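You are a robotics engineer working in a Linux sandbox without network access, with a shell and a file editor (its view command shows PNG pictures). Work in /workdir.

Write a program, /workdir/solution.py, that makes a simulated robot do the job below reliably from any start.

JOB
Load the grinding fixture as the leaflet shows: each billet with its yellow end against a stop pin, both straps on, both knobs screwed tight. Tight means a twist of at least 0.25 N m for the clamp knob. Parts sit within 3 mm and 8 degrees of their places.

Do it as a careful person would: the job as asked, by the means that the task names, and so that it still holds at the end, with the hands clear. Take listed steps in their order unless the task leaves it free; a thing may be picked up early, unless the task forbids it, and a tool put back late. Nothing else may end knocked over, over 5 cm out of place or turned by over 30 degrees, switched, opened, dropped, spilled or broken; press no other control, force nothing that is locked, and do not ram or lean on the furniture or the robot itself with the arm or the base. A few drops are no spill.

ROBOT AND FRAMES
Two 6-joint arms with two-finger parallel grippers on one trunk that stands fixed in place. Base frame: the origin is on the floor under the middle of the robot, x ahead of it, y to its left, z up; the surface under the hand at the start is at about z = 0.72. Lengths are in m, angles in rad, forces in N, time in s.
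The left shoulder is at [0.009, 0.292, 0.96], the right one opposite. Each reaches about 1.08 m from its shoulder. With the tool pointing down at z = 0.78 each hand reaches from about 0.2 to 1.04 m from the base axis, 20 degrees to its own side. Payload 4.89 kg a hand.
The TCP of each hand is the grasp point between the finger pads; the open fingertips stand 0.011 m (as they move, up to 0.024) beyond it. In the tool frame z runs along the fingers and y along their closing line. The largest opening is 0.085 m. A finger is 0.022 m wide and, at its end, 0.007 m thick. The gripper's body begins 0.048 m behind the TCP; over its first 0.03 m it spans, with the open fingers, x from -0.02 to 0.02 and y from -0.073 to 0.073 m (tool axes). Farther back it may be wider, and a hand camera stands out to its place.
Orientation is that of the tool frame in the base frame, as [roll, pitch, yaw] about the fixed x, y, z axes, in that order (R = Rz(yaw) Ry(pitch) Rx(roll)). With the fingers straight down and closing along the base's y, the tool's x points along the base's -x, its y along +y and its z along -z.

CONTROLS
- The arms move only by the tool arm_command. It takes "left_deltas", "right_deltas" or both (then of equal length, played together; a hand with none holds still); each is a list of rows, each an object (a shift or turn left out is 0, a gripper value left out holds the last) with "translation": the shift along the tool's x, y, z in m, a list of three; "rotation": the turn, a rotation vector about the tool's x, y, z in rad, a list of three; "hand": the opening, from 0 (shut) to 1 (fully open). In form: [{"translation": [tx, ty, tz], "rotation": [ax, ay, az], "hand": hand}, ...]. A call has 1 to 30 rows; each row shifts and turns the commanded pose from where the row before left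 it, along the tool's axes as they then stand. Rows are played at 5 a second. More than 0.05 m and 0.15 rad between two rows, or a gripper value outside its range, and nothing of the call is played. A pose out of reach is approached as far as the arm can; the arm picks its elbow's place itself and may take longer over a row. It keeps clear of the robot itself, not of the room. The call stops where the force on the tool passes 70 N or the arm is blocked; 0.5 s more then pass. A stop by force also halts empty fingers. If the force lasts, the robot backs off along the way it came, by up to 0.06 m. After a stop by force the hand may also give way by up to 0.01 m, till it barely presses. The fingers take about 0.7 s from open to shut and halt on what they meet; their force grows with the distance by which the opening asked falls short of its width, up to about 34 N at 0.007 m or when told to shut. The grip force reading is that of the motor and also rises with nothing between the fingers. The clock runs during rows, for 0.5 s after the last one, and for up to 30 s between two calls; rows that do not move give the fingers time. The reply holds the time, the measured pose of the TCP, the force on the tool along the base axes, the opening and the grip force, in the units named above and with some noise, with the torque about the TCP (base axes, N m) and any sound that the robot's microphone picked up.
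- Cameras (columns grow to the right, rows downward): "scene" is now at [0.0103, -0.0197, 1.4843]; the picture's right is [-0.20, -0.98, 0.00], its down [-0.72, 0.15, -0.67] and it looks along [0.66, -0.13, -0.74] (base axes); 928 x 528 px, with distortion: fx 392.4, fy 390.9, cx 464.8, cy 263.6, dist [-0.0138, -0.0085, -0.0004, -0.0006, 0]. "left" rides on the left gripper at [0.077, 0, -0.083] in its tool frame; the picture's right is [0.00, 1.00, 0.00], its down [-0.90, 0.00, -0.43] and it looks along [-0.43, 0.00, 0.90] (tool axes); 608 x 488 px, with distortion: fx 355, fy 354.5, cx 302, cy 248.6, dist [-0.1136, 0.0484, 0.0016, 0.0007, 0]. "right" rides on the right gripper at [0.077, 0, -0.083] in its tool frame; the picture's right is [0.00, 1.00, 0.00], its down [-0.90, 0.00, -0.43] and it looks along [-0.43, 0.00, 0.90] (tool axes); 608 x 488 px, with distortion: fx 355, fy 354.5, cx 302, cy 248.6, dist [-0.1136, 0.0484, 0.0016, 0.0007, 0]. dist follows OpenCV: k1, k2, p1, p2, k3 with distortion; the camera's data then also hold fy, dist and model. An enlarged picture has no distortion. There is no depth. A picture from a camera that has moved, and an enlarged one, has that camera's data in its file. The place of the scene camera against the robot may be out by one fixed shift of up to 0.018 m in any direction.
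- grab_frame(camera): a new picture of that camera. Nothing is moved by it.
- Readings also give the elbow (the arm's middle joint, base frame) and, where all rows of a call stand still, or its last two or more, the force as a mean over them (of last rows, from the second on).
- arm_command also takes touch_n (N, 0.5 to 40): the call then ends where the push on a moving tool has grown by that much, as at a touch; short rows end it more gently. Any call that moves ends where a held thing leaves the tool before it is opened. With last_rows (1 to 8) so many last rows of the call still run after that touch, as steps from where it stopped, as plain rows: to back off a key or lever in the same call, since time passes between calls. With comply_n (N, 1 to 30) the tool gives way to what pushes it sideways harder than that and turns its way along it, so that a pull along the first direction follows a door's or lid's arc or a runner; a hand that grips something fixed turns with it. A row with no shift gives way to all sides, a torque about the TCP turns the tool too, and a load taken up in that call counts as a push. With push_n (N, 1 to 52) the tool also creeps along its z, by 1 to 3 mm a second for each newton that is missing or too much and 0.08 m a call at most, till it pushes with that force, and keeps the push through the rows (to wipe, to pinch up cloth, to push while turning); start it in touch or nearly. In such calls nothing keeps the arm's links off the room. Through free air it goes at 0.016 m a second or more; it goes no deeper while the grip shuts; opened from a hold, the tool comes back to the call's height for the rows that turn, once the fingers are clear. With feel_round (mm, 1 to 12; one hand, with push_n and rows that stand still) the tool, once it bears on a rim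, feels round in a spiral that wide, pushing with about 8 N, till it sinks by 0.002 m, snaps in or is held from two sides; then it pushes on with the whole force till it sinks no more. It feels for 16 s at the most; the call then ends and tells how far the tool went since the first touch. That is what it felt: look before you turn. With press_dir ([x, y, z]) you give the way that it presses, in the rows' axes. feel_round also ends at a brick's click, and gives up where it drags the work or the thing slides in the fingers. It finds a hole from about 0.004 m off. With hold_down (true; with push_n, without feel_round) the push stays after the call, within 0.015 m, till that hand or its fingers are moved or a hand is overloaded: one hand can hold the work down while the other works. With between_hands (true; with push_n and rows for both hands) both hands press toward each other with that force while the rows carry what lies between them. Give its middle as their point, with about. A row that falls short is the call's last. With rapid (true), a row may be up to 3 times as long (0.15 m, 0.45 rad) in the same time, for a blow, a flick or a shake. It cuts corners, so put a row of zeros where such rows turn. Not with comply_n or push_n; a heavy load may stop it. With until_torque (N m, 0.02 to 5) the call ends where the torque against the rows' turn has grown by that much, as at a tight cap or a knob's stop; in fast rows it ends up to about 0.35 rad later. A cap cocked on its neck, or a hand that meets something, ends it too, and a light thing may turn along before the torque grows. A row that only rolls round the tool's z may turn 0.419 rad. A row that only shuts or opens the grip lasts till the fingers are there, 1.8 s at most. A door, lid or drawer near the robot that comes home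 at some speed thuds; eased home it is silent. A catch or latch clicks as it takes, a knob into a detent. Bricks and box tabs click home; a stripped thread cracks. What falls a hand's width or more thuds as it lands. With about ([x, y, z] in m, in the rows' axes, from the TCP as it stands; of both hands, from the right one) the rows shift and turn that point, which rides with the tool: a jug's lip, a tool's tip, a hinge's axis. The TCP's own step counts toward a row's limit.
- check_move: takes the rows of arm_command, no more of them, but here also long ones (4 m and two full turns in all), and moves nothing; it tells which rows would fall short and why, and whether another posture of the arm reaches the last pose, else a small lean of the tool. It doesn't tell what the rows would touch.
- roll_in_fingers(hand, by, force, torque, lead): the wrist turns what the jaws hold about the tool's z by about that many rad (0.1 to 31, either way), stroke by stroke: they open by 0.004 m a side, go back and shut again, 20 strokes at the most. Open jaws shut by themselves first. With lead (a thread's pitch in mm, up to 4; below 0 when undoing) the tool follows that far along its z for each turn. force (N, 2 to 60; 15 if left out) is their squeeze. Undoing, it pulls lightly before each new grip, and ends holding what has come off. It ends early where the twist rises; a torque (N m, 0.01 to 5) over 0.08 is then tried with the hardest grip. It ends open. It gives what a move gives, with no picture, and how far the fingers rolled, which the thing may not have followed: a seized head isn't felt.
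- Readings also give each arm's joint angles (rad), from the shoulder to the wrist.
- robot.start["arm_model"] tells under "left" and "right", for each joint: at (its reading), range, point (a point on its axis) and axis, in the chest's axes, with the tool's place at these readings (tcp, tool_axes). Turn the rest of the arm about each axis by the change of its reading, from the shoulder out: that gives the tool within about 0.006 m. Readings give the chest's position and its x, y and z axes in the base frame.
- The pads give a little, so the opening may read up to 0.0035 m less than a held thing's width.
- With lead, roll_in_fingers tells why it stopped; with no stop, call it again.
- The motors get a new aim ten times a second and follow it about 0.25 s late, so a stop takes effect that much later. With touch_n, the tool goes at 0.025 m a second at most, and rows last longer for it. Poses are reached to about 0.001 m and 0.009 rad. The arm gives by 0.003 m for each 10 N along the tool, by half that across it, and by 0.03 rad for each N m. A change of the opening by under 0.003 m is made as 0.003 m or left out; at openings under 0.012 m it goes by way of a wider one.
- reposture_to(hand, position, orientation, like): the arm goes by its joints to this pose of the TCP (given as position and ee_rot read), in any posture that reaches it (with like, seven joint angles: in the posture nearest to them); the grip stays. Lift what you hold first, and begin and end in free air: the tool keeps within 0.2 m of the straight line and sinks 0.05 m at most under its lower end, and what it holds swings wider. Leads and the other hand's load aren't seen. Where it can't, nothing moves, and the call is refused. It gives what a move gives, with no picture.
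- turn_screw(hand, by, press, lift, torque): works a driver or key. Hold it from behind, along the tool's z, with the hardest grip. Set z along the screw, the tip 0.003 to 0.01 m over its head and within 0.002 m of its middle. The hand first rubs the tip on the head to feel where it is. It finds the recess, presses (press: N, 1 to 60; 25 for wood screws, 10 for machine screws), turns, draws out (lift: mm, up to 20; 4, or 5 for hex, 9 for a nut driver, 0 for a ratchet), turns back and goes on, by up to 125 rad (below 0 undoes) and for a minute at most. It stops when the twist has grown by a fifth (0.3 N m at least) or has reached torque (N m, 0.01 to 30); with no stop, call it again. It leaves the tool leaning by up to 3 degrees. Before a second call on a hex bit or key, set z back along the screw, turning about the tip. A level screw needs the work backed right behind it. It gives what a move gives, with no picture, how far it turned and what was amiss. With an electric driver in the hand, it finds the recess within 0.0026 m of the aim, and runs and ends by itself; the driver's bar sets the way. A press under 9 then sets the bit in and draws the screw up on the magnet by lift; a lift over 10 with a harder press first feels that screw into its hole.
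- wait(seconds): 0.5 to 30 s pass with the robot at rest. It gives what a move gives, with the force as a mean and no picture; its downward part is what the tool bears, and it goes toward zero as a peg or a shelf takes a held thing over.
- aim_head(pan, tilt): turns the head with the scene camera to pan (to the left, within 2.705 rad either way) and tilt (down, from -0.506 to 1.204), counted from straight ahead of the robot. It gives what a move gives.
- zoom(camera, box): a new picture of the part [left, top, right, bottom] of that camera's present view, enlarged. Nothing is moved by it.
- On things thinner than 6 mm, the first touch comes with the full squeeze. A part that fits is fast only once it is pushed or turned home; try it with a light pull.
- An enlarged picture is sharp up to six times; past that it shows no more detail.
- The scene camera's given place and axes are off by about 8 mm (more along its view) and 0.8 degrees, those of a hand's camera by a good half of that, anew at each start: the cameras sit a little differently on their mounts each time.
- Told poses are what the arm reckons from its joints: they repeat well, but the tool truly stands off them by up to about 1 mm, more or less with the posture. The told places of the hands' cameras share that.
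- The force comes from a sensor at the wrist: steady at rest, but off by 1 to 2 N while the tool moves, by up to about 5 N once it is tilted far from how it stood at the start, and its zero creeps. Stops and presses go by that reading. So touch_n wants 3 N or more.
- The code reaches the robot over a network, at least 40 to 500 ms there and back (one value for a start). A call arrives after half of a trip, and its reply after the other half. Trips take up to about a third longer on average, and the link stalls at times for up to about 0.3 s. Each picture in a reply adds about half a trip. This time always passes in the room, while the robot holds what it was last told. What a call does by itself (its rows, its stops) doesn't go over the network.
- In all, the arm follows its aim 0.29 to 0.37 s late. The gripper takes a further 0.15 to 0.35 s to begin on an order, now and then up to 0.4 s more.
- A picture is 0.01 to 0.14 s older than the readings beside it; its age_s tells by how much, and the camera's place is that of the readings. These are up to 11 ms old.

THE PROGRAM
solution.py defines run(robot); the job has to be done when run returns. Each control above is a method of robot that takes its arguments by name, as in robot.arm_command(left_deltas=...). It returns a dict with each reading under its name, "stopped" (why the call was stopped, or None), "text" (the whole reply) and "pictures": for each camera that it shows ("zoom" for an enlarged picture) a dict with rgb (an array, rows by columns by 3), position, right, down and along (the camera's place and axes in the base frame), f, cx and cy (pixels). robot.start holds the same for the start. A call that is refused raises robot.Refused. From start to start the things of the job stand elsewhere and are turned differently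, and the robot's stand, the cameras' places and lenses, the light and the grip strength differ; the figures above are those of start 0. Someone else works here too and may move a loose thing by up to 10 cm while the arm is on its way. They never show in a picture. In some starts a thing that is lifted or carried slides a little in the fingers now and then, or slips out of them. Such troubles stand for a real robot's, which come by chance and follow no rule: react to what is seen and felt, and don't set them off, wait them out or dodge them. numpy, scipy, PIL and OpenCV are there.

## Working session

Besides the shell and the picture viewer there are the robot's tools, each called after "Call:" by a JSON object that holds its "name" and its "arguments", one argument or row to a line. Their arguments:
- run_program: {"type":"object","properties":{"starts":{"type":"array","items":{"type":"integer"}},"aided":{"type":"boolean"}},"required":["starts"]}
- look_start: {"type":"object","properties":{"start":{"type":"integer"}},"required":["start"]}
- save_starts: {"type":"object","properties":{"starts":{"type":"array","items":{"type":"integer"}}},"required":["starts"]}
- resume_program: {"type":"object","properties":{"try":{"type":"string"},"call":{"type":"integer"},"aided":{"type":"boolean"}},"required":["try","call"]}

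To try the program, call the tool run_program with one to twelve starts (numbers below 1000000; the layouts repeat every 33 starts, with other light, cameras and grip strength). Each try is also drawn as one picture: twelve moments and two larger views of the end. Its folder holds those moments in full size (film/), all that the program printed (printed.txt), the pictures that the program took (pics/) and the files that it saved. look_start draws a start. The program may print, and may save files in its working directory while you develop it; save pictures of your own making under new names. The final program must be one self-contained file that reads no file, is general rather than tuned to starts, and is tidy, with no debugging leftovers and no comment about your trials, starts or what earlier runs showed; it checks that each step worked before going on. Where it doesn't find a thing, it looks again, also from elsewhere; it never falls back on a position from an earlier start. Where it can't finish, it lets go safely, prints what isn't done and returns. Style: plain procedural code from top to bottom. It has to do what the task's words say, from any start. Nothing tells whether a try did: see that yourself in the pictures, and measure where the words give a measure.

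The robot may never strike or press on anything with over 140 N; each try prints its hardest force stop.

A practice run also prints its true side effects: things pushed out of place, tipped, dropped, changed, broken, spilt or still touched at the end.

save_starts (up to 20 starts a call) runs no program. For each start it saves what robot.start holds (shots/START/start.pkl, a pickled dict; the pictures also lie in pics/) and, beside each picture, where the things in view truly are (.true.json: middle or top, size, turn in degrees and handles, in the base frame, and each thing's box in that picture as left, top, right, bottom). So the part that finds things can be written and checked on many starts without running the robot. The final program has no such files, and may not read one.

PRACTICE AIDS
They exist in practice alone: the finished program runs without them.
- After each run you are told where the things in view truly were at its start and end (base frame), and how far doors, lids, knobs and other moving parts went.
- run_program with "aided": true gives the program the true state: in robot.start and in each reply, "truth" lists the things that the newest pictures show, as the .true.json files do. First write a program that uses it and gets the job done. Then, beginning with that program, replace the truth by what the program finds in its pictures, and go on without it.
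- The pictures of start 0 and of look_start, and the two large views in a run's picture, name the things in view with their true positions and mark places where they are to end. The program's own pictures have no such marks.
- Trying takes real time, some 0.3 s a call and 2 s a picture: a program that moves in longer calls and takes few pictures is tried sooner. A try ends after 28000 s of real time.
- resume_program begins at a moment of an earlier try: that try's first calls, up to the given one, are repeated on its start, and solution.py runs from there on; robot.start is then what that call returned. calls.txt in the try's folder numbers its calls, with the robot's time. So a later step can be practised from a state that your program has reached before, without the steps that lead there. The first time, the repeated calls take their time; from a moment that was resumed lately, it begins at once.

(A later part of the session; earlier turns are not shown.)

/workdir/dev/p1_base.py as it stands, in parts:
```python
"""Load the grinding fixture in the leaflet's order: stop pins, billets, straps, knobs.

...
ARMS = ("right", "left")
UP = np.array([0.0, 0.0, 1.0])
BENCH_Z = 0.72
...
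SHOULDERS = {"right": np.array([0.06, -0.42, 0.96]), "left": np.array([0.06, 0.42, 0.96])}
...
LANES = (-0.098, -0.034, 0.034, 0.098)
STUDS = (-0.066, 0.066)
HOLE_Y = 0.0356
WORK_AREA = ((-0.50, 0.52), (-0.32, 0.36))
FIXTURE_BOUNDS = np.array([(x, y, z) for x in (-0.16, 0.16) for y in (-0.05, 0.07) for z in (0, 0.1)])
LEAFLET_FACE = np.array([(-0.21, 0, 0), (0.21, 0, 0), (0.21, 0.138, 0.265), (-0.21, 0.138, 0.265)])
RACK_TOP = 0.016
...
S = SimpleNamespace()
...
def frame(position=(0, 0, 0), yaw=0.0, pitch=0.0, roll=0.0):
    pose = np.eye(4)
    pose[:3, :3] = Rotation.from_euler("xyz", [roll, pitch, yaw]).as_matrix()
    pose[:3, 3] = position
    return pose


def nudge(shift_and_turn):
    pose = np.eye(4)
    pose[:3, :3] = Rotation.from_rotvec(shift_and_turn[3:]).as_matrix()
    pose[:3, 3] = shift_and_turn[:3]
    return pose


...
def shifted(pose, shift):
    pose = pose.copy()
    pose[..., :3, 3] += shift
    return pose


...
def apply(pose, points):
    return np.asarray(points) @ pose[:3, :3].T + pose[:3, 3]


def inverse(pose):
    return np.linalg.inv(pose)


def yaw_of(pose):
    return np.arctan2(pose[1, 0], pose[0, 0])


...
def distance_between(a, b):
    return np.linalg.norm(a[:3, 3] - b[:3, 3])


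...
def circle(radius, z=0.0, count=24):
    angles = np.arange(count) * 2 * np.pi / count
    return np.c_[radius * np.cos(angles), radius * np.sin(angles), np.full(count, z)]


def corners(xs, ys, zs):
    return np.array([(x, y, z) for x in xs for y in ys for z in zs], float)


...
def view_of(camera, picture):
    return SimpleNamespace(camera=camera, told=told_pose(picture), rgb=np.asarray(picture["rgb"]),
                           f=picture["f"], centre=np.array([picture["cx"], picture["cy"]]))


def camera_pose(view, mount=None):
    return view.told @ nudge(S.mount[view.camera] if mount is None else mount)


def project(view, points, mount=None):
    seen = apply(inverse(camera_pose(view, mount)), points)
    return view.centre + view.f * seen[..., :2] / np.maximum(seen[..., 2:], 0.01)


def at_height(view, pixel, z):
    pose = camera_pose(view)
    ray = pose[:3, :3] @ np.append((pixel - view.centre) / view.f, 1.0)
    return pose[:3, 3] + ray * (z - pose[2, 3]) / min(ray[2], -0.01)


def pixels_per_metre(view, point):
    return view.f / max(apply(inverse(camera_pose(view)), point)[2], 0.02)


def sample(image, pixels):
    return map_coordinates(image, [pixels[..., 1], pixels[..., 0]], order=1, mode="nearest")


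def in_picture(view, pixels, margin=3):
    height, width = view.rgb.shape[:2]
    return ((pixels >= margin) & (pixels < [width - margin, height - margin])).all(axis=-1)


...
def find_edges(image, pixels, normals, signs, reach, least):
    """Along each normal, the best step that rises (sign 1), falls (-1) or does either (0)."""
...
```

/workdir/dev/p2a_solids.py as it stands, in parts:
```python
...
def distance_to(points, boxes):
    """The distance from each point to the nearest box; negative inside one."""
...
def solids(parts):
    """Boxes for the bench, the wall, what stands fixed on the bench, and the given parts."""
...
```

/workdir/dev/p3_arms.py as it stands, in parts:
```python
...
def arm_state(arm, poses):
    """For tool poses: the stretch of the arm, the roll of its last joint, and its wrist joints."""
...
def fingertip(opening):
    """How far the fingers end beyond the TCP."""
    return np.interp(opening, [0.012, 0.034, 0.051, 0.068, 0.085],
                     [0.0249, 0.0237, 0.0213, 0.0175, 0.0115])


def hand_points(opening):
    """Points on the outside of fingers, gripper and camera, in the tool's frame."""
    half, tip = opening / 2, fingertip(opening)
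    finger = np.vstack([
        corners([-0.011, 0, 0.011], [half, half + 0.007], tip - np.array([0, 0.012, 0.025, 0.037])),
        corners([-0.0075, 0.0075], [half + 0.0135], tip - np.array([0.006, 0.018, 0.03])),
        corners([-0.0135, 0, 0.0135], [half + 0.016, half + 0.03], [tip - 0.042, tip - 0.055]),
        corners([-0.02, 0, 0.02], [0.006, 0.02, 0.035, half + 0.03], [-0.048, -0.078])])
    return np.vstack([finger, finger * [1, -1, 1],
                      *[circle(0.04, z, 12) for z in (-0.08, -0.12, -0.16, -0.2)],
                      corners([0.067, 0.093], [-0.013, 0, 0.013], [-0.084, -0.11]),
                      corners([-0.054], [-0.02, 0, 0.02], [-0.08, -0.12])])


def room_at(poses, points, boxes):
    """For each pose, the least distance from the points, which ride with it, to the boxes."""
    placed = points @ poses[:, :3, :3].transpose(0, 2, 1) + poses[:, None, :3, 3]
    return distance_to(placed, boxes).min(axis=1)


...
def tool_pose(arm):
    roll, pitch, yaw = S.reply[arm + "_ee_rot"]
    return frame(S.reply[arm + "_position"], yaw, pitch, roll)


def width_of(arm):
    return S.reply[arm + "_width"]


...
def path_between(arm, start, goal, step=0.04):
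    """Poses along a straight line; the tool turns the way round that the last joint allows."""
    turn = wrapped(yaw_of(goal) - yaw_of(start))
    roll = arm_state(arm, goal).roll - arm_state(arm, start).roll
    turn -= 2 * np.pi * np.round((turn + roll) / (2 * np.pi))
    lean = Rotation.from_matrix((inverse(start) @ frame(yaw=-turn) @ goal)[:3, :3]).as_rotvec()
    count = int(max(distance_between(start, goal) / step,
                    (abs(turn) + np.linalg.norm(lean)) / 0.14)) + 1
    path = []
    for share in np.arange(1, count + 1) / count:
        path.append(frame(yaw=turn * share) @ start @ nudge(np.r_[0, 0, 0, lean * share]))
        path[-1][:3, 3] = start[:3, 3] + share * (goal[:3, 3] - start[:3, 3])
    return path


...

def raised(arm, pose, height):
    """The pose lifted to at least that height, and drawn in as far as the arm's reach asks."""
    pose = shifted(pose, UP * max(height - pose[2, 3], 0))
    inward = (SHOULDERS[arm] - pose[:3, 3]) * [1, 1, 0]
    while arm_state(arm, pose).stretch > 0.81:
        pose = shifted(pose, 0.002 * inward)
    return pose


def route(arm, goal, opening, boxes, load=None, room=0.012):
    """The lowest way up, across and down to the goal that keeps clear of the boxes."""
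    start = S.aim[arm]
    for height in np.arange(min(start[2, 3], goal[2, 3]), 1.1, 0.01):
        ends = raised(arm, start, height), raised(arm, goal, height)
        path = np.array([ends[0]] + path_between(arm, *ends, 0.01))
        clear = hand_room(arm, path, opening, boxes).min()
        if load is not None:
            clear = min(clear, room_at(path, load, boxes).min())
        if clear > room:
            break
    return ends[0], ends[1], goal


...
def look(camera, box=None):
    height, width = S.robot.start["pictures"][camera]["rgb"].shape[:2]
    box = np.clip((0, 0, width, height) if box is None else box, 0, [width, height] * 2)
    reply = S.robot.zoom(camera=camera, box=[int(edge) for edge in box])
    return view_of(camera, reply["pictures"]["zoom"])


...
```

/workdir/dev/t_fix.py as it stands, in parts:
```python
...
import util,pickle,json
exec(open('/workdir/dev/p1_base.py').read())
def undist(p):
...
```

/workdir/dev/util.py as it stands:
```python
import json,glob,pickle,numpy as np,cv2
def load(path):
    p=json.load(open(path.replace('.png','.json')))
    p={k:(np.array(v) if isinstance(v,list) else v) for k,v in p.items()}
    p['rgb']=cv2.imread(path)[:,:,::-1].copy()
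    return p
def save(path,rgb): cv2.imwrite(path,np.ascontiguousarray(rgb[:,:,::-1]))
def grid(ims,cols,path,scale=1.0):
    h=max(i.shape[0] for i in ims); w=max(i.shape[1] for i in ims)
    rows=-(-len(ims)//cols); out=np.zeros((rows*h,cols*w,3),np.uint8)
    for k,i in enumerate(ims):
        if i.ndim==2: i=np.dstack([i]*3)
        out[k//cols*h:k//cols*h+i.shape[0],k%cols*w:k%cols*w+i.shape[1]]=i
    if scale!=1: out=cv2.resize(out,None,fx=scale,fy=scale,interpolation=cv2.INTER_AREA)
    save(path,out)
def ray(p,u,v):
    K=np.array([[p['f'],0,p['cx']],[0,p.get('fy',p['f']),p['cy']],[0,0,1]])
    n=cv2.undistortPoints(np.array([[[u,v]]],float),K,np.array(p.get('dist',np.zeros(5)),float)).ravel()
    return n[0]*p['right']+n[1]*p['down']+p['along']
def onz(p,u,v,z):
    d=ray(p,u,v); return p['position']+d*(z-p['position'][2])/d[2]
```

```bash
cd /workdir/dev; python - <<'E'
s=open('p3_arms.py').read()
a=s.index('def raised(arm'); b=s.index('def route(')
s=s[:a]+'''def raised(pose, height):
    return shifted(pose, UP * max(height - pose[2, 3], 0))


'''+s[b:]
s=s.replace('raised(arm, ','raised(')
s=s.replace('''        path.append(frame(yaw=turn * share) @ start @ nudge(np.r_[0, 0, 0, lean * share]))
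        path[-1][:3, 3] = start[:3, 3] + share * (goal[:3, 3] - start[:3, 3])
''','''        pose = frame(yaw=turn * share) @ start @ nudge(np.r_[0, 0, 0, lean * share])
        pose[:3, 3] = start[:3, 3] + share * (goal[:3, 3] - start[:3, 3])
        while arm_state(arm, pose).stretch > 0.812:
            pose[:2, 3] += 0.002 * (SHOULDERS[arm] - pose[:3, 3])[:2]
        path.append(pose)
''')
s=s.replace('''Poses along a straight line; the tool turns the way round that the last joint allows."""''','''Poses on a line, drawn in where the arm is too short, turning as the last joint allows."""''')
open('p3_arms.py','w').write(s)
E
cat > p2b_parts.py <<'E'


# ---------------------------------------------------------------- the parts

def pin_kind():
    body = np.vstack([circle(radius, z) for radius, z in
                      ((0.005, -0.021), (0.006, -0.02), (0.006, 0.02), (0.005, 0.021))])
    return SimpleNamespace(
        name="stop pin", pieces={"yellow": body},
        boxes=[(0, (-0.006, 0.006), (-0.006, 0.006), (-0.021, 0.021))],
        rests=[(np.eye(4), 0), (frame(pitch=np.pi / 2), np.pi)],
        places=[frame([x, HOLE_Y, 0.027]) for x in LANES])


def billet_kind():
    rounding = circle(0.004)[:, [0, 2, 1]]
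    body, end = [(corners([-0.0125, 0.0125], ys, [-0.0125, 0.0125])[:, None] + rounding).reshape(-1, 3)
                 for ys in ((-0.035, 0.021), (0.021, 0.035))]
    return SimpleNamespace(
        name="billet", pieces={"yellow": end, "dark": body},
        boxes=[(0, (-0.0165, 0.0165), (-0.035, 0.035), (-0.0165, 0.0165))],
        rests=[(np.eye(4), 2 * np.pi)],
        places=[frame([x, HOLE_Y - 0.041, 0.0365]) for x in LANES])


def strap_kind():
    bar, lug = ((-0.047, 0.047), (-0.013, 0.013), (-0.004, 0.01)), \
        ((-0.014, 0.014), (-0.013, 0.013), (-0.01, -0.004))
    return SimpleNamespace(
        name="strap", pieces={"blue": corners(*bar)}, boxes=[(0, *bar), (0, *lug)],
        rests=[(np.eye(4), np.pi)],
        places=[frame([x, 0, 0.057]) for x in STUDS])


def knob_kind():
    lobe = np.vstack([circle(radius, z) for radius, z in
                      ((0.0055, -0.003), (0.007, 0.002), (0.007, 0.008), (0.0055, 0.013))])
    return SimpleNamespace(
        name="knob", pieces={"red": (circle(0.0155, 0, 6)[:, None] + lobe).reshape(-1, 3)},
        boxes=[(turn * np.pi / 3, (-0.012, 0.012), (-0.0204, 0.0204), (-0.013, 0.013))
               for turn in range(3)],
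        rests=[(np.eye(4), np.pi / 3)],
        places=[frame([x, 0, 0.080]) for x in STUDS])


PIN, BILLET, STRAP, KNOB = KINDS = pin_kind(), billet_kind(), strap_kind(), knob_kind()


def part_at(kind, pose, floor=-np.inf):
    """A part; what it has below the floor's height is hidden in a hole."""
    return SimpleNamespace(kind=kind, pose=pose, floor=floor)


def body_of(kind):
    """Points all over the part's boxes, in its own frame."""
    return np.vstack([apply(frame(yaw=yaw), corners(*[
        np.linspace(low, high, 2 + int((high - low) / 0.013)) for low, high in limits]))
        for yaw, *limits in kind.boxes])


def piece_points(part, colour):
    points = apply(part.pose, part.kind.pieces[colour])
    return np.c_[points[:, :2], np.maximum(points[:, 2], part.floor)]


def hull_of(view, points):
    """The numbers of the points that make up the outline, in their order round it."""
    return cv2.convexHull(project(view, points).astype(np.float32), returnPoints=False).ravel()


def paint(image, view, points, value, origin=(0, 0)):
    pixels = project(view, points[hull_of(view, points)]) - origin
    cv2.fillConvexPoly(image, np.round(np.clip(pixels, -9000, 9000) * 16).astype(np.int32),
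                       value, shift=4)


def read_colours(view):
    """Give the view an image for each colour's edges, a mask for it, and the usable region."""
    view.usable = np.zeros(view.rgb.shape[:2], np.uint8)
    area = apply(S.fixture, corners(*[np.linspace(*span, 30) for span in WORK_AREA], [0, 0.04]))
    paint(view.usable, view, area[apply(inverse(camera_pose(view)), area)[:, 2] > 0.03], 1)
    bench = view.rgb[view.usable > 0]
    bench = bench[bench.sum(axis=1) >= np.percentile(bench.sum(axis=1), 35)]
    rgb = cv2.GaussianBlur(view.rgb.astype(np.float32), (0, 0), 0.7) / np.median(bench, axis=0)
    red, green, blue = rgb.astype(np.float32).transpose(2, 0, 1)
    view.shades = {"yellow": green - blue, "blue": blue - red, "red": red - green,
                   "dark": -np.minimum((red + green + blue) / 3, 1.0)}
    levels = {"yellow": (green - blue) / (red + 0.15) - 0.28,
              "blue": (blue - red) / (blue + 0.15) - 0.28,
              "red": (red - green - np.abs(green - blue)) / (red + 0.15) - 0.25}
    levels["dark"] = np.minimum(0.56 + view.shades["dark"], -np.max(list(levels.values()), axis=0))
    view.masks = {colour: np.clip(0.5 + level / 0.16, 0, 1) for colour, level in levels.items()}
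    leaflet = apply(S.leaflet, LEAFLET_FACE + (0, 0.004, 0.008))
    if (apply(inverse(camera_pose(view)), leaflet)[:, 2] > 0.03).all():
        paint(view.usable, view, leaflet, 0)
    if view.camera in ARMS:
        for side in (-1, 1):
            for piece in finger_pieces(view.opening):
                paint(view.usable, view, apply(view.tool, piece * [1, side, 1]), 0)


def outline(view, part):
    """Points along the part's outline in the view (own frame), their normals and colours."""
    everything = np.vstack([piece_points(part, colour) for colour in part.kind.pieces])
    owners = np.repeat(list(part.kind.pieces), [len(p) for p in part.kind.pieces.values()])
    ring = hull_of(view, everything)
    ring = np.append(ring, ring[0])
    pixels = project(view, everything[ring])
    run = np.r_[0, np.cumsum(np.linalg.norm(np.diff(pixels, axis=0), axis=1))]
    marks = np.linspace(0, run[-1], 100, endpoint=False)
    points = np.array([np.interp(marks, run, values) for values in everything[ring].T]).T
    along = np.diff(pixels, axis=0)[np.searchsorted(run, marks, "right") - 1]
    normals = along[:, ::-1] * [1, -1] / np.linalg.norm(along, axis=1, keepdims=True)
    own = apply(inverse(part.pose), points)
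    colours = np.where(own[:, 1] > 0.021, owners[0], owners[-1])
    return own, normals, colours


def fit_part(view, part, spread, reach=0.004, hiding=()):
    """Fit a part's pose to its outline; gives the part and the share of the outline that fits.

    spread says how far it may shift along, and turn about, its own axes; hiding are boxes that
    may stand between it and the camera.
    """
    start, spread, values = part.pose, np.asarray(spread, float), np.zeros(6)
    scale = pixels_per_metre(view, start[:3, 3])
    for width in (reach, reach / 2, 0.001, 0.001):
        part = part_at(part.kind, start @ nudge(values * spread), part.floor)
        own, normals, colours = outline(view, part)
        points = apply(part.pose, own)
        pixels = project(view, points)
        sight = camera_pose(view)[:3, 3] - points
        sight *= np.arange(0.004, 0.09, 0.003)[:, None, None] / np.linalg.norm(sight, axis=1)[:, None]
        seen = (distance_to(points + sight, hiding).min(axis=0) > 0) & in_picture(view, pixels)
        seen &= sample(view.usable, pixels + 2 * normals) > 0
        found, marks = np.zeros(len(own), bool), pixels.copy()
        for colour in part.kind.pieces:
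            mine = colours == colour
            found[mine], marks[mine] = find_edges(view.shades[colour], pixels[mine], normals[mine],
                                                  -np.ones(mine.sum()), max(width * scale, 2), 0.04)
        found &= seen

        def misses(v):
            placed = project(view, apply(start @ nudge(v * spread), own[found]))
            return ((placed - marks[found]) * normals[found]).sum(axis=1)

        values = least_squares(lambda v: np.append(misses(v), v), values, loss="cauchy",
                               f_scale=max(0.7, width * scale / 4)).x
    share = (np.abs(misses(values)) < max(1.2, 0.0006 * scale)).sum() / max(seen.sum(), 35)
    return part_at(part.kind, start @ nudge(values * spread), part.floor), share


def match(view, masks, part, slack):
    """Slide the part's silhouette over the masks; gives the best score and the part moved there."""
    pixels = np.vstack([project(view, piece_points(part, colour)) for colour in part.kind.pieces])
    rim = int(0.003 * pixels_per_metre(view, part.pose[:3, 3])) + 2
    origin = np.floor(pixels.min(axis=0)).astype(int) - rim
    size = np.ceil(pixels.max(axis=0)).astype(int) + rim - origin
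    labels = np.zeros(size[::-1], np.uint8)
    eye = camera_pose(view)[:3, 3]
    colours = sorted(part.kind.pieces, key=lambda colour: -np.linalg.norm(
        piece_points(part, colour).mean(axis=0) - eye))
    for label, colour in enumerate(colours, 1):
        paint(labels, view, piece_points(part, colour), label, origin)
    ring = (cv2.dilate(labels, np.ones((2 * rim - 1,) * 2)) > 0) & (labels == 0)

    def cover(colour, region):
        window = cv2.getRectSubPix(masks[colour], size + 2 * slack, origin + (size - 1) / 2)
        return cv2.matchTemplate(window, region.astype(np.float32), cv2.TM_CCORR) / (region.sum() + 1)

    fills = np.array([cover(colour, labels == label) for label, colour in enumerate(colours, 1)])
    score = (fills.min(axis=0) + fills.mean(axis=0)) / 2
    score -= 0.7 * sum(cover(colour, ring) for colour in colours)
    row, column = np.unravel_index(score.argmax(), score.shape)
    centre = part.pose[:3, 3]
    moved = at_height(view, project(view, centre) + (column - slack, row - slack), centre[2])
    return score[row, column], part_at(part.kind, shifted(part.pose, moved - centre), part.floor)


def resting_parts(view, kind, pixel):
    """The ways in which a part could rest with its first colour at that pixel."""
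    found = []
    for rest, period in kind.rests:
        height = BENCH_Z - apply(rest, body_of(kind))[:, 2].min()
        for yaw in np.arange(0, period + 1e-6, np.pi / 18):
            pose = frame((0, 0, height), yaw) @ rest
            middle = apply(pose, next(iter(kind.pieces.values())).mean(axis=0))
            found.append(part_at(kind, shifted(pose, at_height(view, pixel, middle[2]) - middle)))
    if kind is PIN:
        pose = frame(at_height(view, pixel, BENCH_Z + 0.031) - 0.006 * UP)
        if (np.abs(apply(inverse(S.rack), pose[:3, 3])[:2]) < (0.085, 0.011)).all():
            found[0] = part_at(PIN, pose, BENCH_Z + RACK_TOP)
    return found


def freedom(part):
    """How a resting part may move along and about its own axes: on the level, and round."""
    upward = np.abs(part.pose[2, :3]) > 0.7
    round_pin = part.kind is PIN and upward[2]
    return np.r_[np.where(upward, 0.0, 0.01), np.where(upward, 0.0 if round_pin else 0.3, 0.0)]


def find_parts(view, known):
    """The loose parts that the view shows beside the known ones."""
    read_colours(view)
    unexplained = view.usable.copy()
    found = []
    for part in known:
        paint(unexplained, view, apply(part.pose, 1.15 * body_of(part.kind)), 0)
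    for kind in (KNOB, STRAP, BILLET, PIN):
        colour = next(iter(kind.pieces))
        untried = np.ones_like(unexplained)
        for _ in range(12):
            blobs = (view.masks[colour] > 0.5) * unexplained * untried
            count, labels, stats, centres = cv2.connectedComponentsWithStats(blobs)
            if count < 2:
                break
            label = 1 + stats[1:, 4].argmax()
            scale = pixels_per_metre(view, at_height(view, centres[label], BENCH_Z))
            if stats[label, 4] < (0.009 * scale) ** 2:
                break
            masks = {name: np.where(unexplained, view.masks[name], np.float32(0.3))
                     for name in kind.pieces}
            slack = int(stats[label, 2:4].max() / 3) + 3
            score, part = max((match(view, masks, part, slack)
                               for part in resting_parts(view, kind, centres[label])),
                              key=lambda item: item[0])
            part, share = fit_part(view, part, freedom(part), hiding=solids(known + found))
            part.score, part.share = score, share
            if score > 0.45 and share > 0.3:
                found.append(part)
                paint(unexplained, view, apply(part.pose, 1.15 * body_of(kind)), 0)
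            else:
                untried[labels == label] = 0
    return found
E
python - <<'E'
s=open('/workdir/dev/p3_arms.py').read()
a=s.index('def hand_points'); b=s.index('def room_at')
s=s[:a]+'''def finger_pieces(opening):
    """Points on one finger's pad, its back, and its links, in the tool's frame."""
    half, tip = opening / 2, fingertip(opening)
    return [
        corners([-0.011, 0, 0.011], [half, half + 0.007], tip - np.array([0, 0.012, 0.025, 0.037])),
        corners([-0.0075, 0.0075], half + np.array([0.007, 0.0135]), tip - np.r_[0.006, 0.018, 0.03]),
        corners([-0.0135, 0, 0.0135], half + np.array([0.002, 0.016, 0.03]), tip - np.r_[0.042, 0.055])]


def hand_points(opening):
    """Points on the outside of fingers, gripper and camera, in the tool's frame."""
    palm = corners([-0.02, 0, 0.02], [0.006, 0.02, 0.035, opening / 2 + 0.03], [-0.048, -0.078])
    side = np.vstack([*finger_pieces(opening), palm])
    return np.vstack([side, side * [1, -1, 1],
                      *[circle(0.04, z, 12) for z in (-0.08, -0.12, -0.16, -0.2)],
                      corners([0.067, 0.093], [-0.013, 0, 0.013], [-0.084, -0.11]),
                      corners([-0.054], [-0.02, 0, 0.02], [-0.08, -0.12])])


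'''+s[b:]
s=s.replace('''    return view_of(camera, reply["pictures"]["zoom"])
''','''    view = view_of(camera, reply["pictures"]["zoom"])
    if camera in ARMS:
        view.tool, view.opening = tool_pose(camera), width_of(camera)
    return view
''')
open('/workdir/dev/p3_arms.py','w').write(s)
s=open('/workdir/dev/p1_base.py').read()
s=s.replace('WORK_AREA = ((-0.50, 0.52), (-0.32, 0.36))','WORK_AREA = ((-0.48, 0.46), (-0.245, 0.36))')
open('/workdir/dev/p1_base.py','w').write(s)
E
cat > lib.py <<'E'
import sys,glob,pickle,time; sys.path.insert(0,'/workdir/dev')
import util
for _f in sorted(glob.glob('/workdir/dev/p[0-9]*.py')): exec(compile(open(_f).read(),_f,'exec'))
np.set_printoptions(precision=4,suppress=True,linewidth=160)
NAMES={'stop pin':PIN,'short billet':BILLET,'clamp strap':STRAP,'clamp knob':KNOB}
def true_part(t):
    k=NAMES[t['name']]; P=frame(t['centre'],np.radians(t['yaw'])+(np.pi/6 if k is KNOB else 0))
    if t['tilt']>45: P=P@frame(pitch=np.pi/2)
    return part_at(k,P)
def draw(view,parts,im=None,col=(0,255,0)):
    im=view.rgb.copy() if im is None else im
    for p in parts:
        for c in p.kind.pieces:
            pts=piece_points(p,c); cv2.polylines(im,[(project(view,pts[hull_of(view,pts)])*16).round().astype('i4')],True,col,1,cv2.LINE_AA,4)
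    return im
def load_log(d):
    log,st=pickle.load(open(d+'/log.pkl','rb')); vars(S).update(st)
    for k,v,t,h in log:
        if v.camera in ARMS: v.tool,v.opening=h[v.camera]
    return log
def yaw_err(p,q):
    per={id(PIN):np.pi,id(BILLET):2*np.pi,id(STRAP):np.pi,id(KNOB):np.pi/3}[id(p.kind)]
    if p.kind is PIN: return 0.0
    d=yaw_of(p.pose)-yaw_of(q.pose); return np.degrees((d+per/2)%per-per/2)
E
cat > t_parts.py <<'E'
exec(open('/workdir/dev/lib.py').read())
ims=[];ms=[]
for d in ['/workdir/runs/010_start6']+sorted(glob.glob('/workdir/runs/011_*')):
    log=load_log(d); i=int(sys.argv[1]); k,v,t,h=log[i]; t0=time.time()
    ps=find_parts(v,[]); T=[true_part(x) for x in log[17][2] if x['name'] in NAMES]
    out=[]
    for q in T:
        c=[p for p in ps if p.kind is q.kind and distance_between(p.pose,q.pose)<0.02]
        if c:
            p=c[0]; ps=[x for x in ps if x is not p]; e=(p.pose-q.pose)[:3,3]*1000
            out.append('%s(%.0f,%.0f,%.0f|%.0f %.2f %.2f)'%(q.kind.name[-3:],*e,yaw_err(p,q),p.score,p.share))
        else: out.append('MISS '+q.kind.name)
    print(d[-7:],'%.1fs'%(time.time()-t0),*sorted(out),'EXTRA',[(p.kind.name,p.pose[:3,3],p.score,p.share) for p in ps])
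    ims.append(draw(v,find_parts(v,[]))); m=v.masks
    ms.append((np.dstack([m['red']+m['yellow']+.5*m['dark'],m['yellow']+.5*m['dark'],m['blue']+.5*m['dark']]).clip(0,1)*255*(0.3+0.7*v.usable[...,None])).astype('u1'))
util.grid([i[60:460,150:780] for i in ims],3,'/tmp/a.png'); util.grid([i[60:460,150:780] for i in ms],3,'/tmp/b.png',0.8)
E
python t_parts.py 17
```

```text
Traceback (most recent call last):
  File "/workdir/dev/t_parts.py", line 5, in <module>
    ps=find_parts(v,[]); T=[true_part(x) for x in log[17][2] if x['name'] in NAMES]
  File "/workdir/dev/p2b_parts.py", line 228, in find_parts
    part, share = fit_part(view, part, freedom(part), hiding=solids(known + found))
                  ~~~~~~~~^^^^^^^^^^^^^^^^^^^^^^^^^^^^^^^^^^^^^^^^^^^^^^^^^^^^^^^^^
  File "/workdir/dev/p2b_parts.py", line 133, in fit_part
    sight *= np.arange(0.004, 0.09, 0.003)[:, None, None] / np.linalg.norm(sight, axis=1)[:, None]
ValueError: non-broadcastable output operand with shape (100,3) doesn't match the broadcast shape (29,100,3)
```

```bash
cd /workdir/dev; python - <<'E'
s=open('p2b_parts.py').read()
s=s.replace('''        sight *= np.arange(0.004, 0.09, 0.003)[:, None, None] / np.linalg.norm(sight, axis=1)[:, None]
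        seen = (distance_to(points + sight, hiding).min(axis=0) > 0) & in_picture(view, pixels)
''','''        sight /= np.linalg.norm(sight, axis=1, keepdims=True)
        sight = points + np.arange(0.004, 0.09, 0.003)[:, None, None] * sight
        seen = (distance_to(sight, hiding).min(axis=0) > 0) & in_picture(view, pixels)
''')
open('p2b_parts.py','w').write(s)
E
python t_parts.py 17
```

```text
_start6 1.2s MISS stop pin MISS stop pin let(-0,-1,0|0 0.66 1.00) let(0,0,0|0 0.80 1.00) let(1,-1,0|0 0.71 0.99) let(2,-1,0|-0 0.67 1.00) nob(-1,0,0|29 0.51 0.56) nob(1,1,0|-22 0.53 0.63) pin(-0,-1,0|0 0.65 1.00) pin(-2,0,0|0 0.61 0.98) rap(-0,1,0|0 0.84 0.98) rap(-1,0,0|-1 0.86 0.96) EXTRA [('stop pin', array([ 0.6882, -0.2484,  0.726 ]), np.float64(0.623856615664354), np.float64(1.0)), ('stop pin', array([ 0.7382, -0.3549,  0.726 ]), np.float64(0.6440932075402482), np.float64(1.0))]
start12 1.4s let(-0,-0,0|1 0.76 1.00) let(-0,-1,0|0 0.79 0.95) let(0,-1,0|-0 0.73 1.00) let(0,-1,0|1 0.79 0.99) nob(1,-2,-0|-26 0.53 0.53) nob(1,-3,0|24 0.52 0.51) pin(0,-1,0|0 0.59 1.00) pin(0,-1,0|0 0.59 1.00) pin(0,-1,0|0 0.60 1.00) pin(0,-1,0|0 0.60 1.00) rap(1,-1,0|0 0.84 0.89) rap(1,-1,0|0 0.89 0.89) EXTRA []
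start13 1.2s let(-0,1,0|-1 0.84 0.99) let(-0,1,0|1 0.71 1.00) let(0,0,0|1 0.79 1.00) let(0,1,0|0 0.77 1.00) nob(1,-1,0|-6 0.54 0.80) nob(1,-1,0|27 0.54 0.65) pin(1,-1,-0|0 0.56 1.00) pin(2,-1,-0|0 0.55 1.00) pin(2,-1,0|0 0.52 1.00) pin(2,-1,0|0 0.54 1.00) rap(2,-2,0|-1 0.84 0.99) rap(2,-2,0|-1 0.90 0.99) EXTRA []
start15 1.2s MISS billet let(-1,1,0|2 0.47 0.99) let(-2,0,0|1 0.65 0.99) let(-2,1,0|1 0.82 1.00) nob(-0,0,0|23 0.57 0.68) nob(1,-2,0|25 0.50 0.57) pin(-1,0,0|0 0.58 1.00) pin(-1,0,0|0 0.60 1.00) pin(1,-0,0|0 0.58 1.00) pin(1,-0,0|0 0.59 1.00) rap(0,-0,0|-0 0.85 1.00) rap(0,-0,0|0 0.91 0.99) EXTRA [('stop pin', array([1.0165, 0.1954, 0.741 ]), np.float64(0.6728161764538978), np.float64(0.64)), ('stop pin', array([1.0329, 0.1898, 0.726 ]), np.float64(0.5217369631768245), np.float64(0.890625))]
start19 1.2s MISS stop pin let(-0,1,0|-2 0.80 1.00) let(-0,2,0|1 0.78 1.00) let(0,1,0|1 0.82 1.00) let(1,2,0|1 0.79 1.00) nob(1,1,0|24 0.54 0.60) nob(2,1,0|-6 0.50 0.81) pin(1,0,0|0 0.49 1.00) pin(1,1,-0|0 0.45 1.00) pin(1,1,0|0 0.46 1.00) rap(1,1,-0|-0 0.82 0.99) rap(1,1,0|-0 0.88 1.00) EXTRA []
_start2 1.1s MISS stop pin let(-0,-0,0|-1 0.81 1.00) let(-1,-0,0|-0 0.60 0.98) let(-1,-1,0|0 0.78 0.98) let(0,0,0|1 0.80 1.00) nob(0,-0,0|21 0.51 0.60) nob(1,0,0|-30 0.59 0.63) pin(-1,-0,0|0 0.55 1.00) pin(-1,-0,0|0 0.55 1.00) pin(0,-0,0|0 0.55 1.00) rap(-0,-1,0|-1 0.90 0.90) rap(0,0,0|0 0.85 0.90) EXTRA [('stop pin', array([ 0.6623, -0.4189,  0.726 ]), np.float64(0.6114319580967672), np.float64(1.0))]
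_start4 1.2s let(1,0,0|1 0.71 1.00) let(1,1,0|-0 0.74 0.98) let(1,2,1|0 0.79 1.00) let(2,1,0|1 0.71 0.99) nob(1,1,0|-27 0.54 0.59) nob(2,1,0|8 0.58 0.89) pin(0,1,0|0 0.61 1.00) pin(1,0,0|0 0.60 1.00) pin(1,1,-0|0 0.60 1.00) pin(1,1,0|0 0.59 1.00) rap(1,1,-0|-0 0.84 1.00) rap(1,2,0|-0 0.87 0.90) EXTRA []
_start9 1.2s let(0,-1,0|1 0.71 0.98) let(1,-0,0|-1 0.68 0.91) let(1,-0,0|1 0.73 0.99) let(1,-0,0|1 0.74 0.99) nob(2,-2,0|23 0.51 0.52) nob(2,-2,0|29 0.50 0.51) pin(1,-1,0|0 0.56 1.00) pin(1,-1,0|0 0.57 1.00) pin(1,-1,0|0 0.57 1.00) pin(1,-1,0|0 0.57 1.00) rap(2,-1,-0|0 0.89 0.89) rap(2,-2,-0|-0 0.88 0.89) EXTRA []
```

View /tmp/a.png

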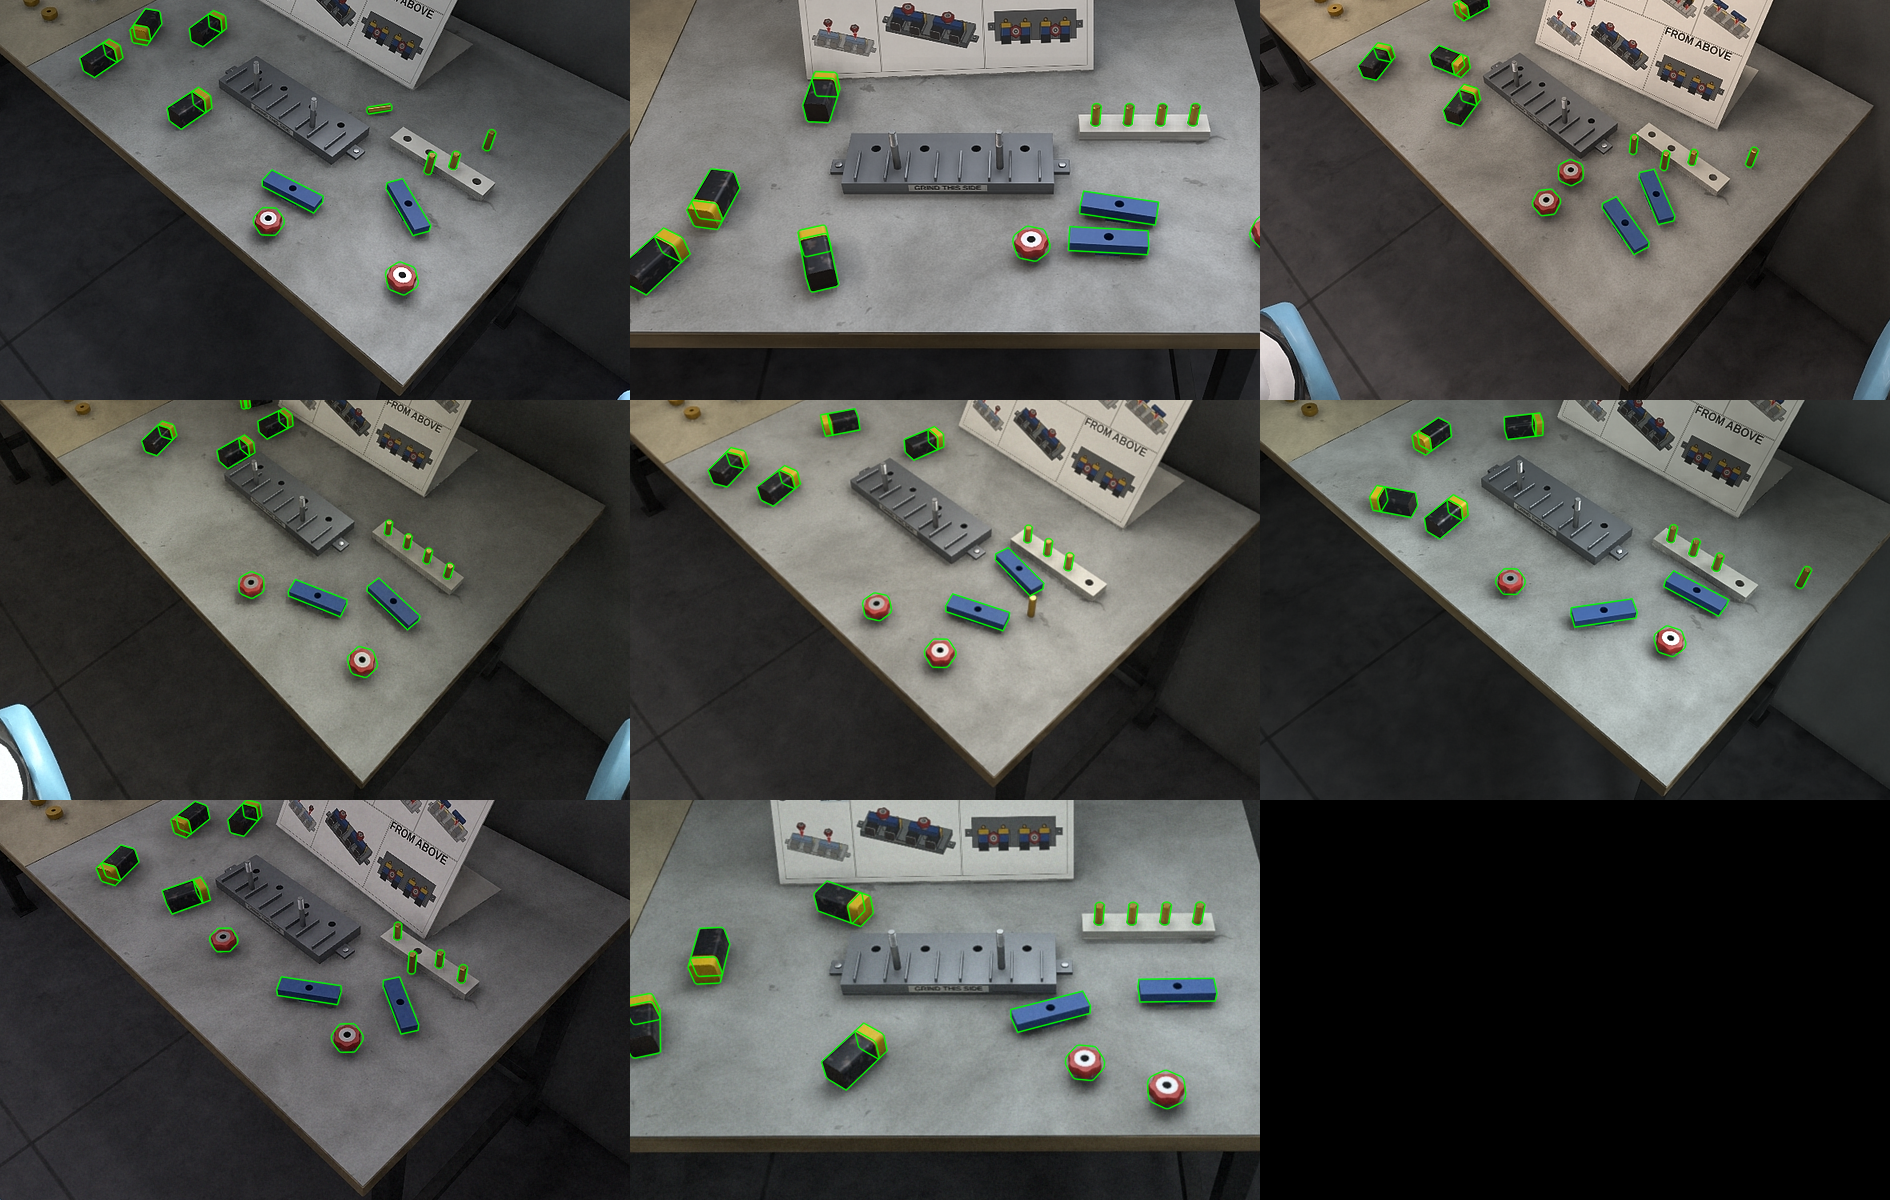

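```bash
cd /workdir/dev; cat > t_knob.py <<'E'
exec(open('/workdir/dev/lib.py').read())
from scipy.optimize import minimize
data=[]
for d in ['/workdir/runs/010_start6']+sorted(glob.glob('/workdir/runs/011_*')):
    log=load_log(d); st=dict(vars(S)); T=[true_part(x) for x in log[17][2] if x['name']=='clamp knob']
    for k,v,t,h in log[16:]:
        for q in T:
            u=project(v,q.pose[:3,3]); sc=pixels_per_metre(v,q.pose[:3,3])
            if in_picture(v,u,70) and sc>(1400 if v.camera!='scene' else 850) and u[1]<330+200*(v.camera=='scene'):
                read_colours(v); v.told=camera_pose(v); data.append((v,q))
S.mount={c:np.zeros(6) for c in S.mount}
print(len(data))
def setk(a):
    R,rho,z0,z1,z2,z3,r0,r3=a
    lobe=np.vstack([circle(r,z) for r,z in ((rho-r0,z0),(rho,z1),(rho,z2),(rho-r3,z3))])
    KNOB.pieces={'red':(circle(R,0,6)[:,None]+lobe).reshape(-1,3)}
a=np.array([0.0155,0.007,-0.005,0.0,0.008,0.013,0.0015,0.0015]); setk(a)
ims=[]
for off in (0,np.pi/6):
    print(off,[round(fit_part(v,part_at(KNOB,q.pose@frame(yaw=off)),[.01,.01,0,0,0,0])[1],2) for v,q in data])
for v,q in data[::2][:12]:
    p,_=fit_part(v,q,[.01,.01,0,0,0,0]); u=project(v,p.pose[:3,3]); r=0.034*pixels_per_metre(v,p.pose[:3,3]); z=150/r
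    w=SimpleNamespace(**vars(v)); w.f=v.f*z; w.centre=(v.centre-u)*z+150
    w.rgb=cv2.warpAffine(v.rgb,np.array([[z,0,150-z*u[0]],[0,z,150-z*u[1]]]),(300,300),flags=cv2.INTER_CUBIC)
    ims.append(draw(w,[p]))
util.grid(ims,4,'/tmp/a.png')
E
python t_knob.py
```

```text
38
0 [np.float64(0.45), np.float64(0.45), np.float64(0.47), np.float64(0.46), np.float64(0.16), np.float64(0.13), np.float64(0.36), np.float64(0.35), np.float64(0.41), np.float64(0.45), np.float64(0.58), np.float64(0.38), np.float64(0.36), np.float64(0.44), np.float64(0.48), np.float64(0.46), np.float64(0.41), np.float64(0.44), np.float64(0.31), np.float64(0.46), np.float64(0.48), np.float64(0.38), np.float64(0.43), np.float64(0.43), np.float64(0.48), np.float64(0.36), np.float64(0.38), np.float64(0.45), np.float64(0.45), np.float64(0.46), np.float64(0.39), np.float64(0.48), np.float64(0.44), np.float64(0.45), np.float64(0.38), np.float64(0.41), np.float64(0.51), np.float64(0.47)]
0.5235987755982988 [np.float64(0.35), np.float64(0.26), np.float64(0.29), np.float64(0.3), np.float64(0.16), np.float64(0.07), np.float64(0.33), np.float64(0.31), np.float64(0.3), np.float64(0.32), np.float64(0.39), np.float64(0.33), np.float64(0.23), np.float64(0.31), np.float64(0.3), np.float64(0.45), np.float64(0.28), np.float64(0.33), np.float64(0.27), np.float64(0.32), np.float64(0.36), np.float64(0.22), np.float64(0.31), np.float64(0.31), np.float64(0.38), np.float64(0.32), np.float64(0.26), np.float64(0.34), np.float64(0.33), np.float64(0.31), np.float64(0.34), np.float64(0.43), np.float64(0.43), np.float64(0.3), np.float64(0.23), np.float64(0.2), np.float64(0.45), np.float64(0.35)]
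```

View /tmp/a.png

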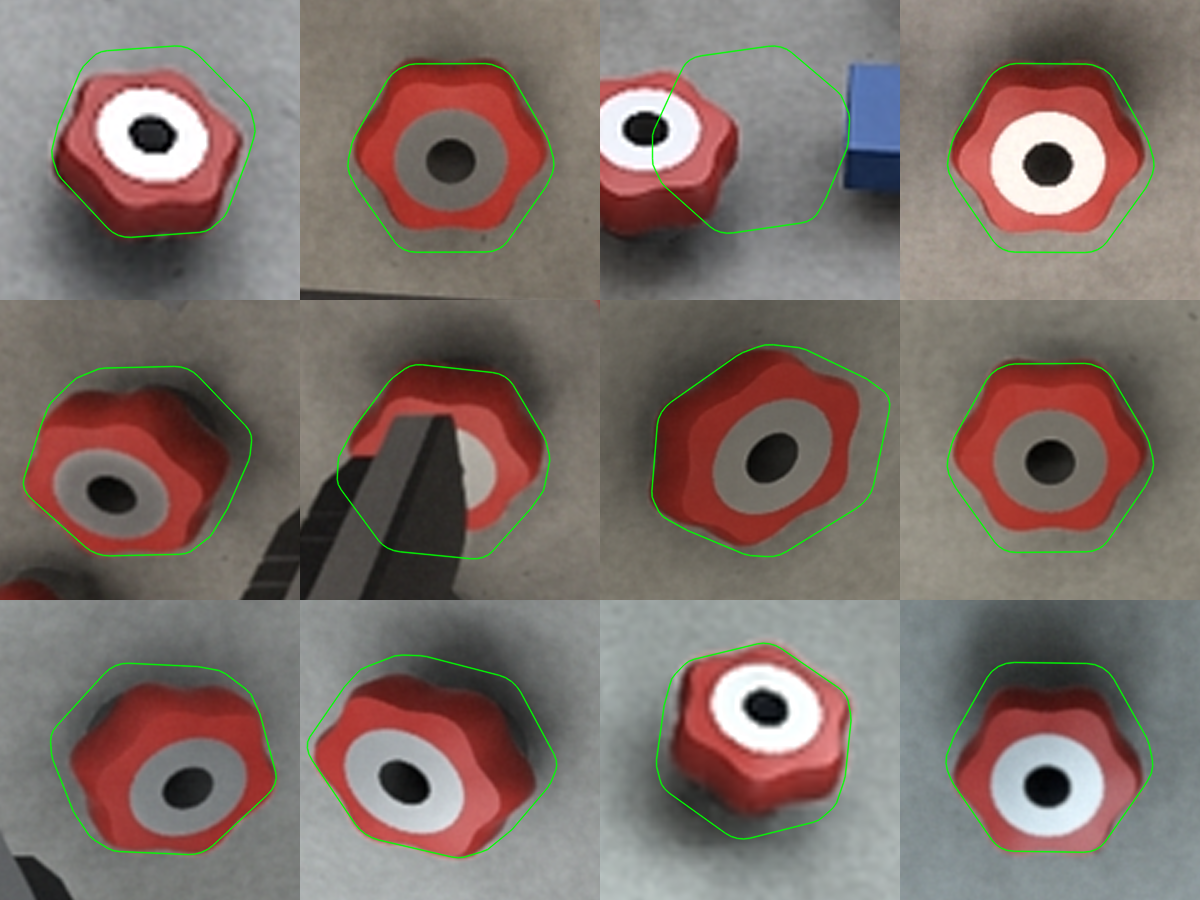

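View /tmp/b.png

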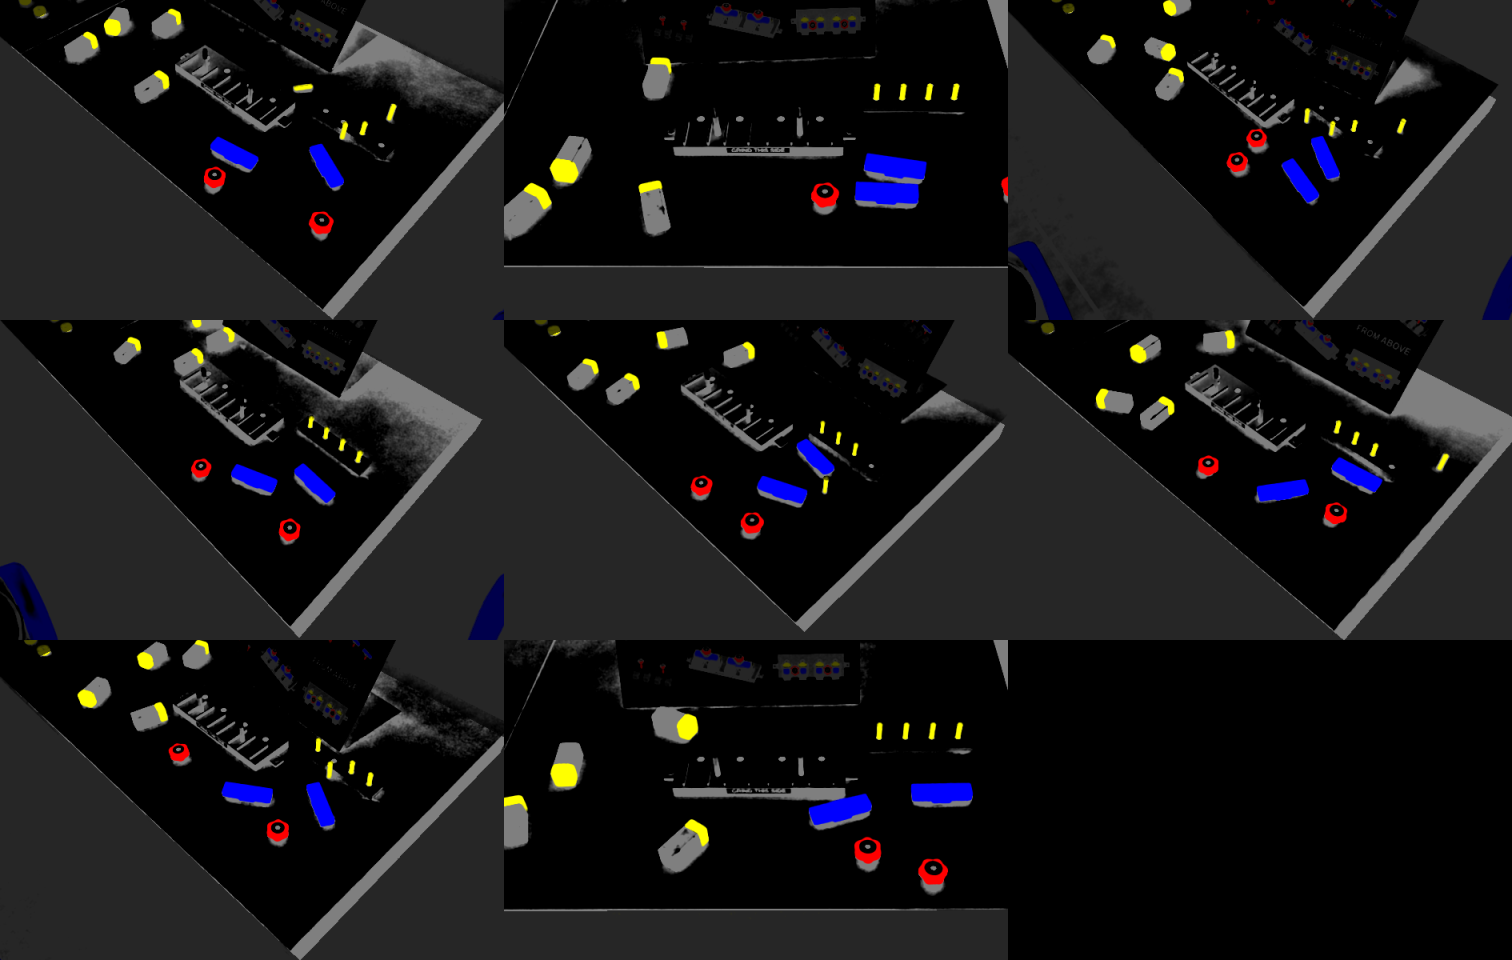

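```bash
cd /workdir/dev; python - <<'E'
s=open('t_knob.py').read()
s=s.replace("read_colours(v); v.told=camera_pose(v); data.append((v,q))","read_colours(v); w=SimpleNamespace(**vars(v)); w.told=camera_pose(v); data.append((w,q))")
a=s.index('a=np.array'); b=s.index('for v,q in data[::2]')
s=s[:a]+'''a=np.array([0.015,0.006,-0.001,0.003,0.009,0.013,0.0015,0.0015]); setk(a)
P=[q for v,q in data]
for it in range(4):
    M=[]
    for i,(v,q) in enumerate(data):
        p,sh=fit_part(v,P[i],[.01,.01,0,0,0,0]); P[i]=p
        own,n,c=outline(v,p); px=project(v,apply(p.pose,own)); sc=pixels_per_metre(v,p.pose[:3,3])
        f,m=find_edges(v.shades['red'],px,n,-np.ones(100),0.002*sc,0.04); f&=sample(v.usable,px+2*n)>0
        M.append((m[f],n[f],sc))
    def res(x):
        setk(np.r_[x[:5],13,x[5:7]]/1000); out=[]
        for i,(v,q) in enumerate(data):
            m,n,sc=M[i]; px=project(v,apply(shifted(P[i].pose,[x[7+2*i]/1000,x[8+2*i]/1000,0]),KNOB.pieces['red']))
            out.append(((px@n.T).max(0)-(m*n).sum(1))/sc*1000)
        return np.concatenate(out)
    r=least_squares(res,np.r_[np.delete(a,5)*1000,np.zeros(2*len(data))],loss='soft_l1',f_scale=0.3,diff_step=None,max_nfev=8)
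    a=np.r_[r.x[:5],13,r.x[5:7]]/1000; setk(a); print(a*1000,np.abs(r.fun).mean())
ims=[]
print([float(round(fit_part(v,q,[.01,.01,0,0,0,0.3])[1],2)) for v,q in data])
print(np.array([(p.pose-q.pose)[:2,3] for p,(v,q) in zip(P,data)]).std(0))
'''+s[b:]
open('t_knob.py','w').write(s)
E
python t_knob.py
```

```text
38
[16.7506  3.8288  0.3228  3.8885 11.0165 13.      1.3636  0.8181] 0.2156212056629491
[16.928   3.6903  0.0003  3.1043 10.2993 13.      1.2738  1.3206] 0.21020338071063524
[17.041   3.5953  0.1781  3.0905 10.2405 13.      1.1228  1.3761] 0.21003218559703857
[17.0372  3.5911  0.0326  2.9832 10.2398 13.      1.2018  1.3818] 0.20884950785713507
[1.0, 1.0, 1.0, 1.0, 1.0, 1.0, 1.0, 1.0, 1.0, 1.0, 1.0, 1.0, 1.0, 1.0, 1.0, 1.0, 1.0, 1.0, 1.0, 1.0, 1.0, 0.99, 1.0, 1.0, 1.0, 1.0, 1.0, 1.0, 1.0, 1.0, 1.0, 1.0, 1.0, 1.0, 1.0, 1.0, 1.0, 1.0]
[0.0007 0.001 ]
```

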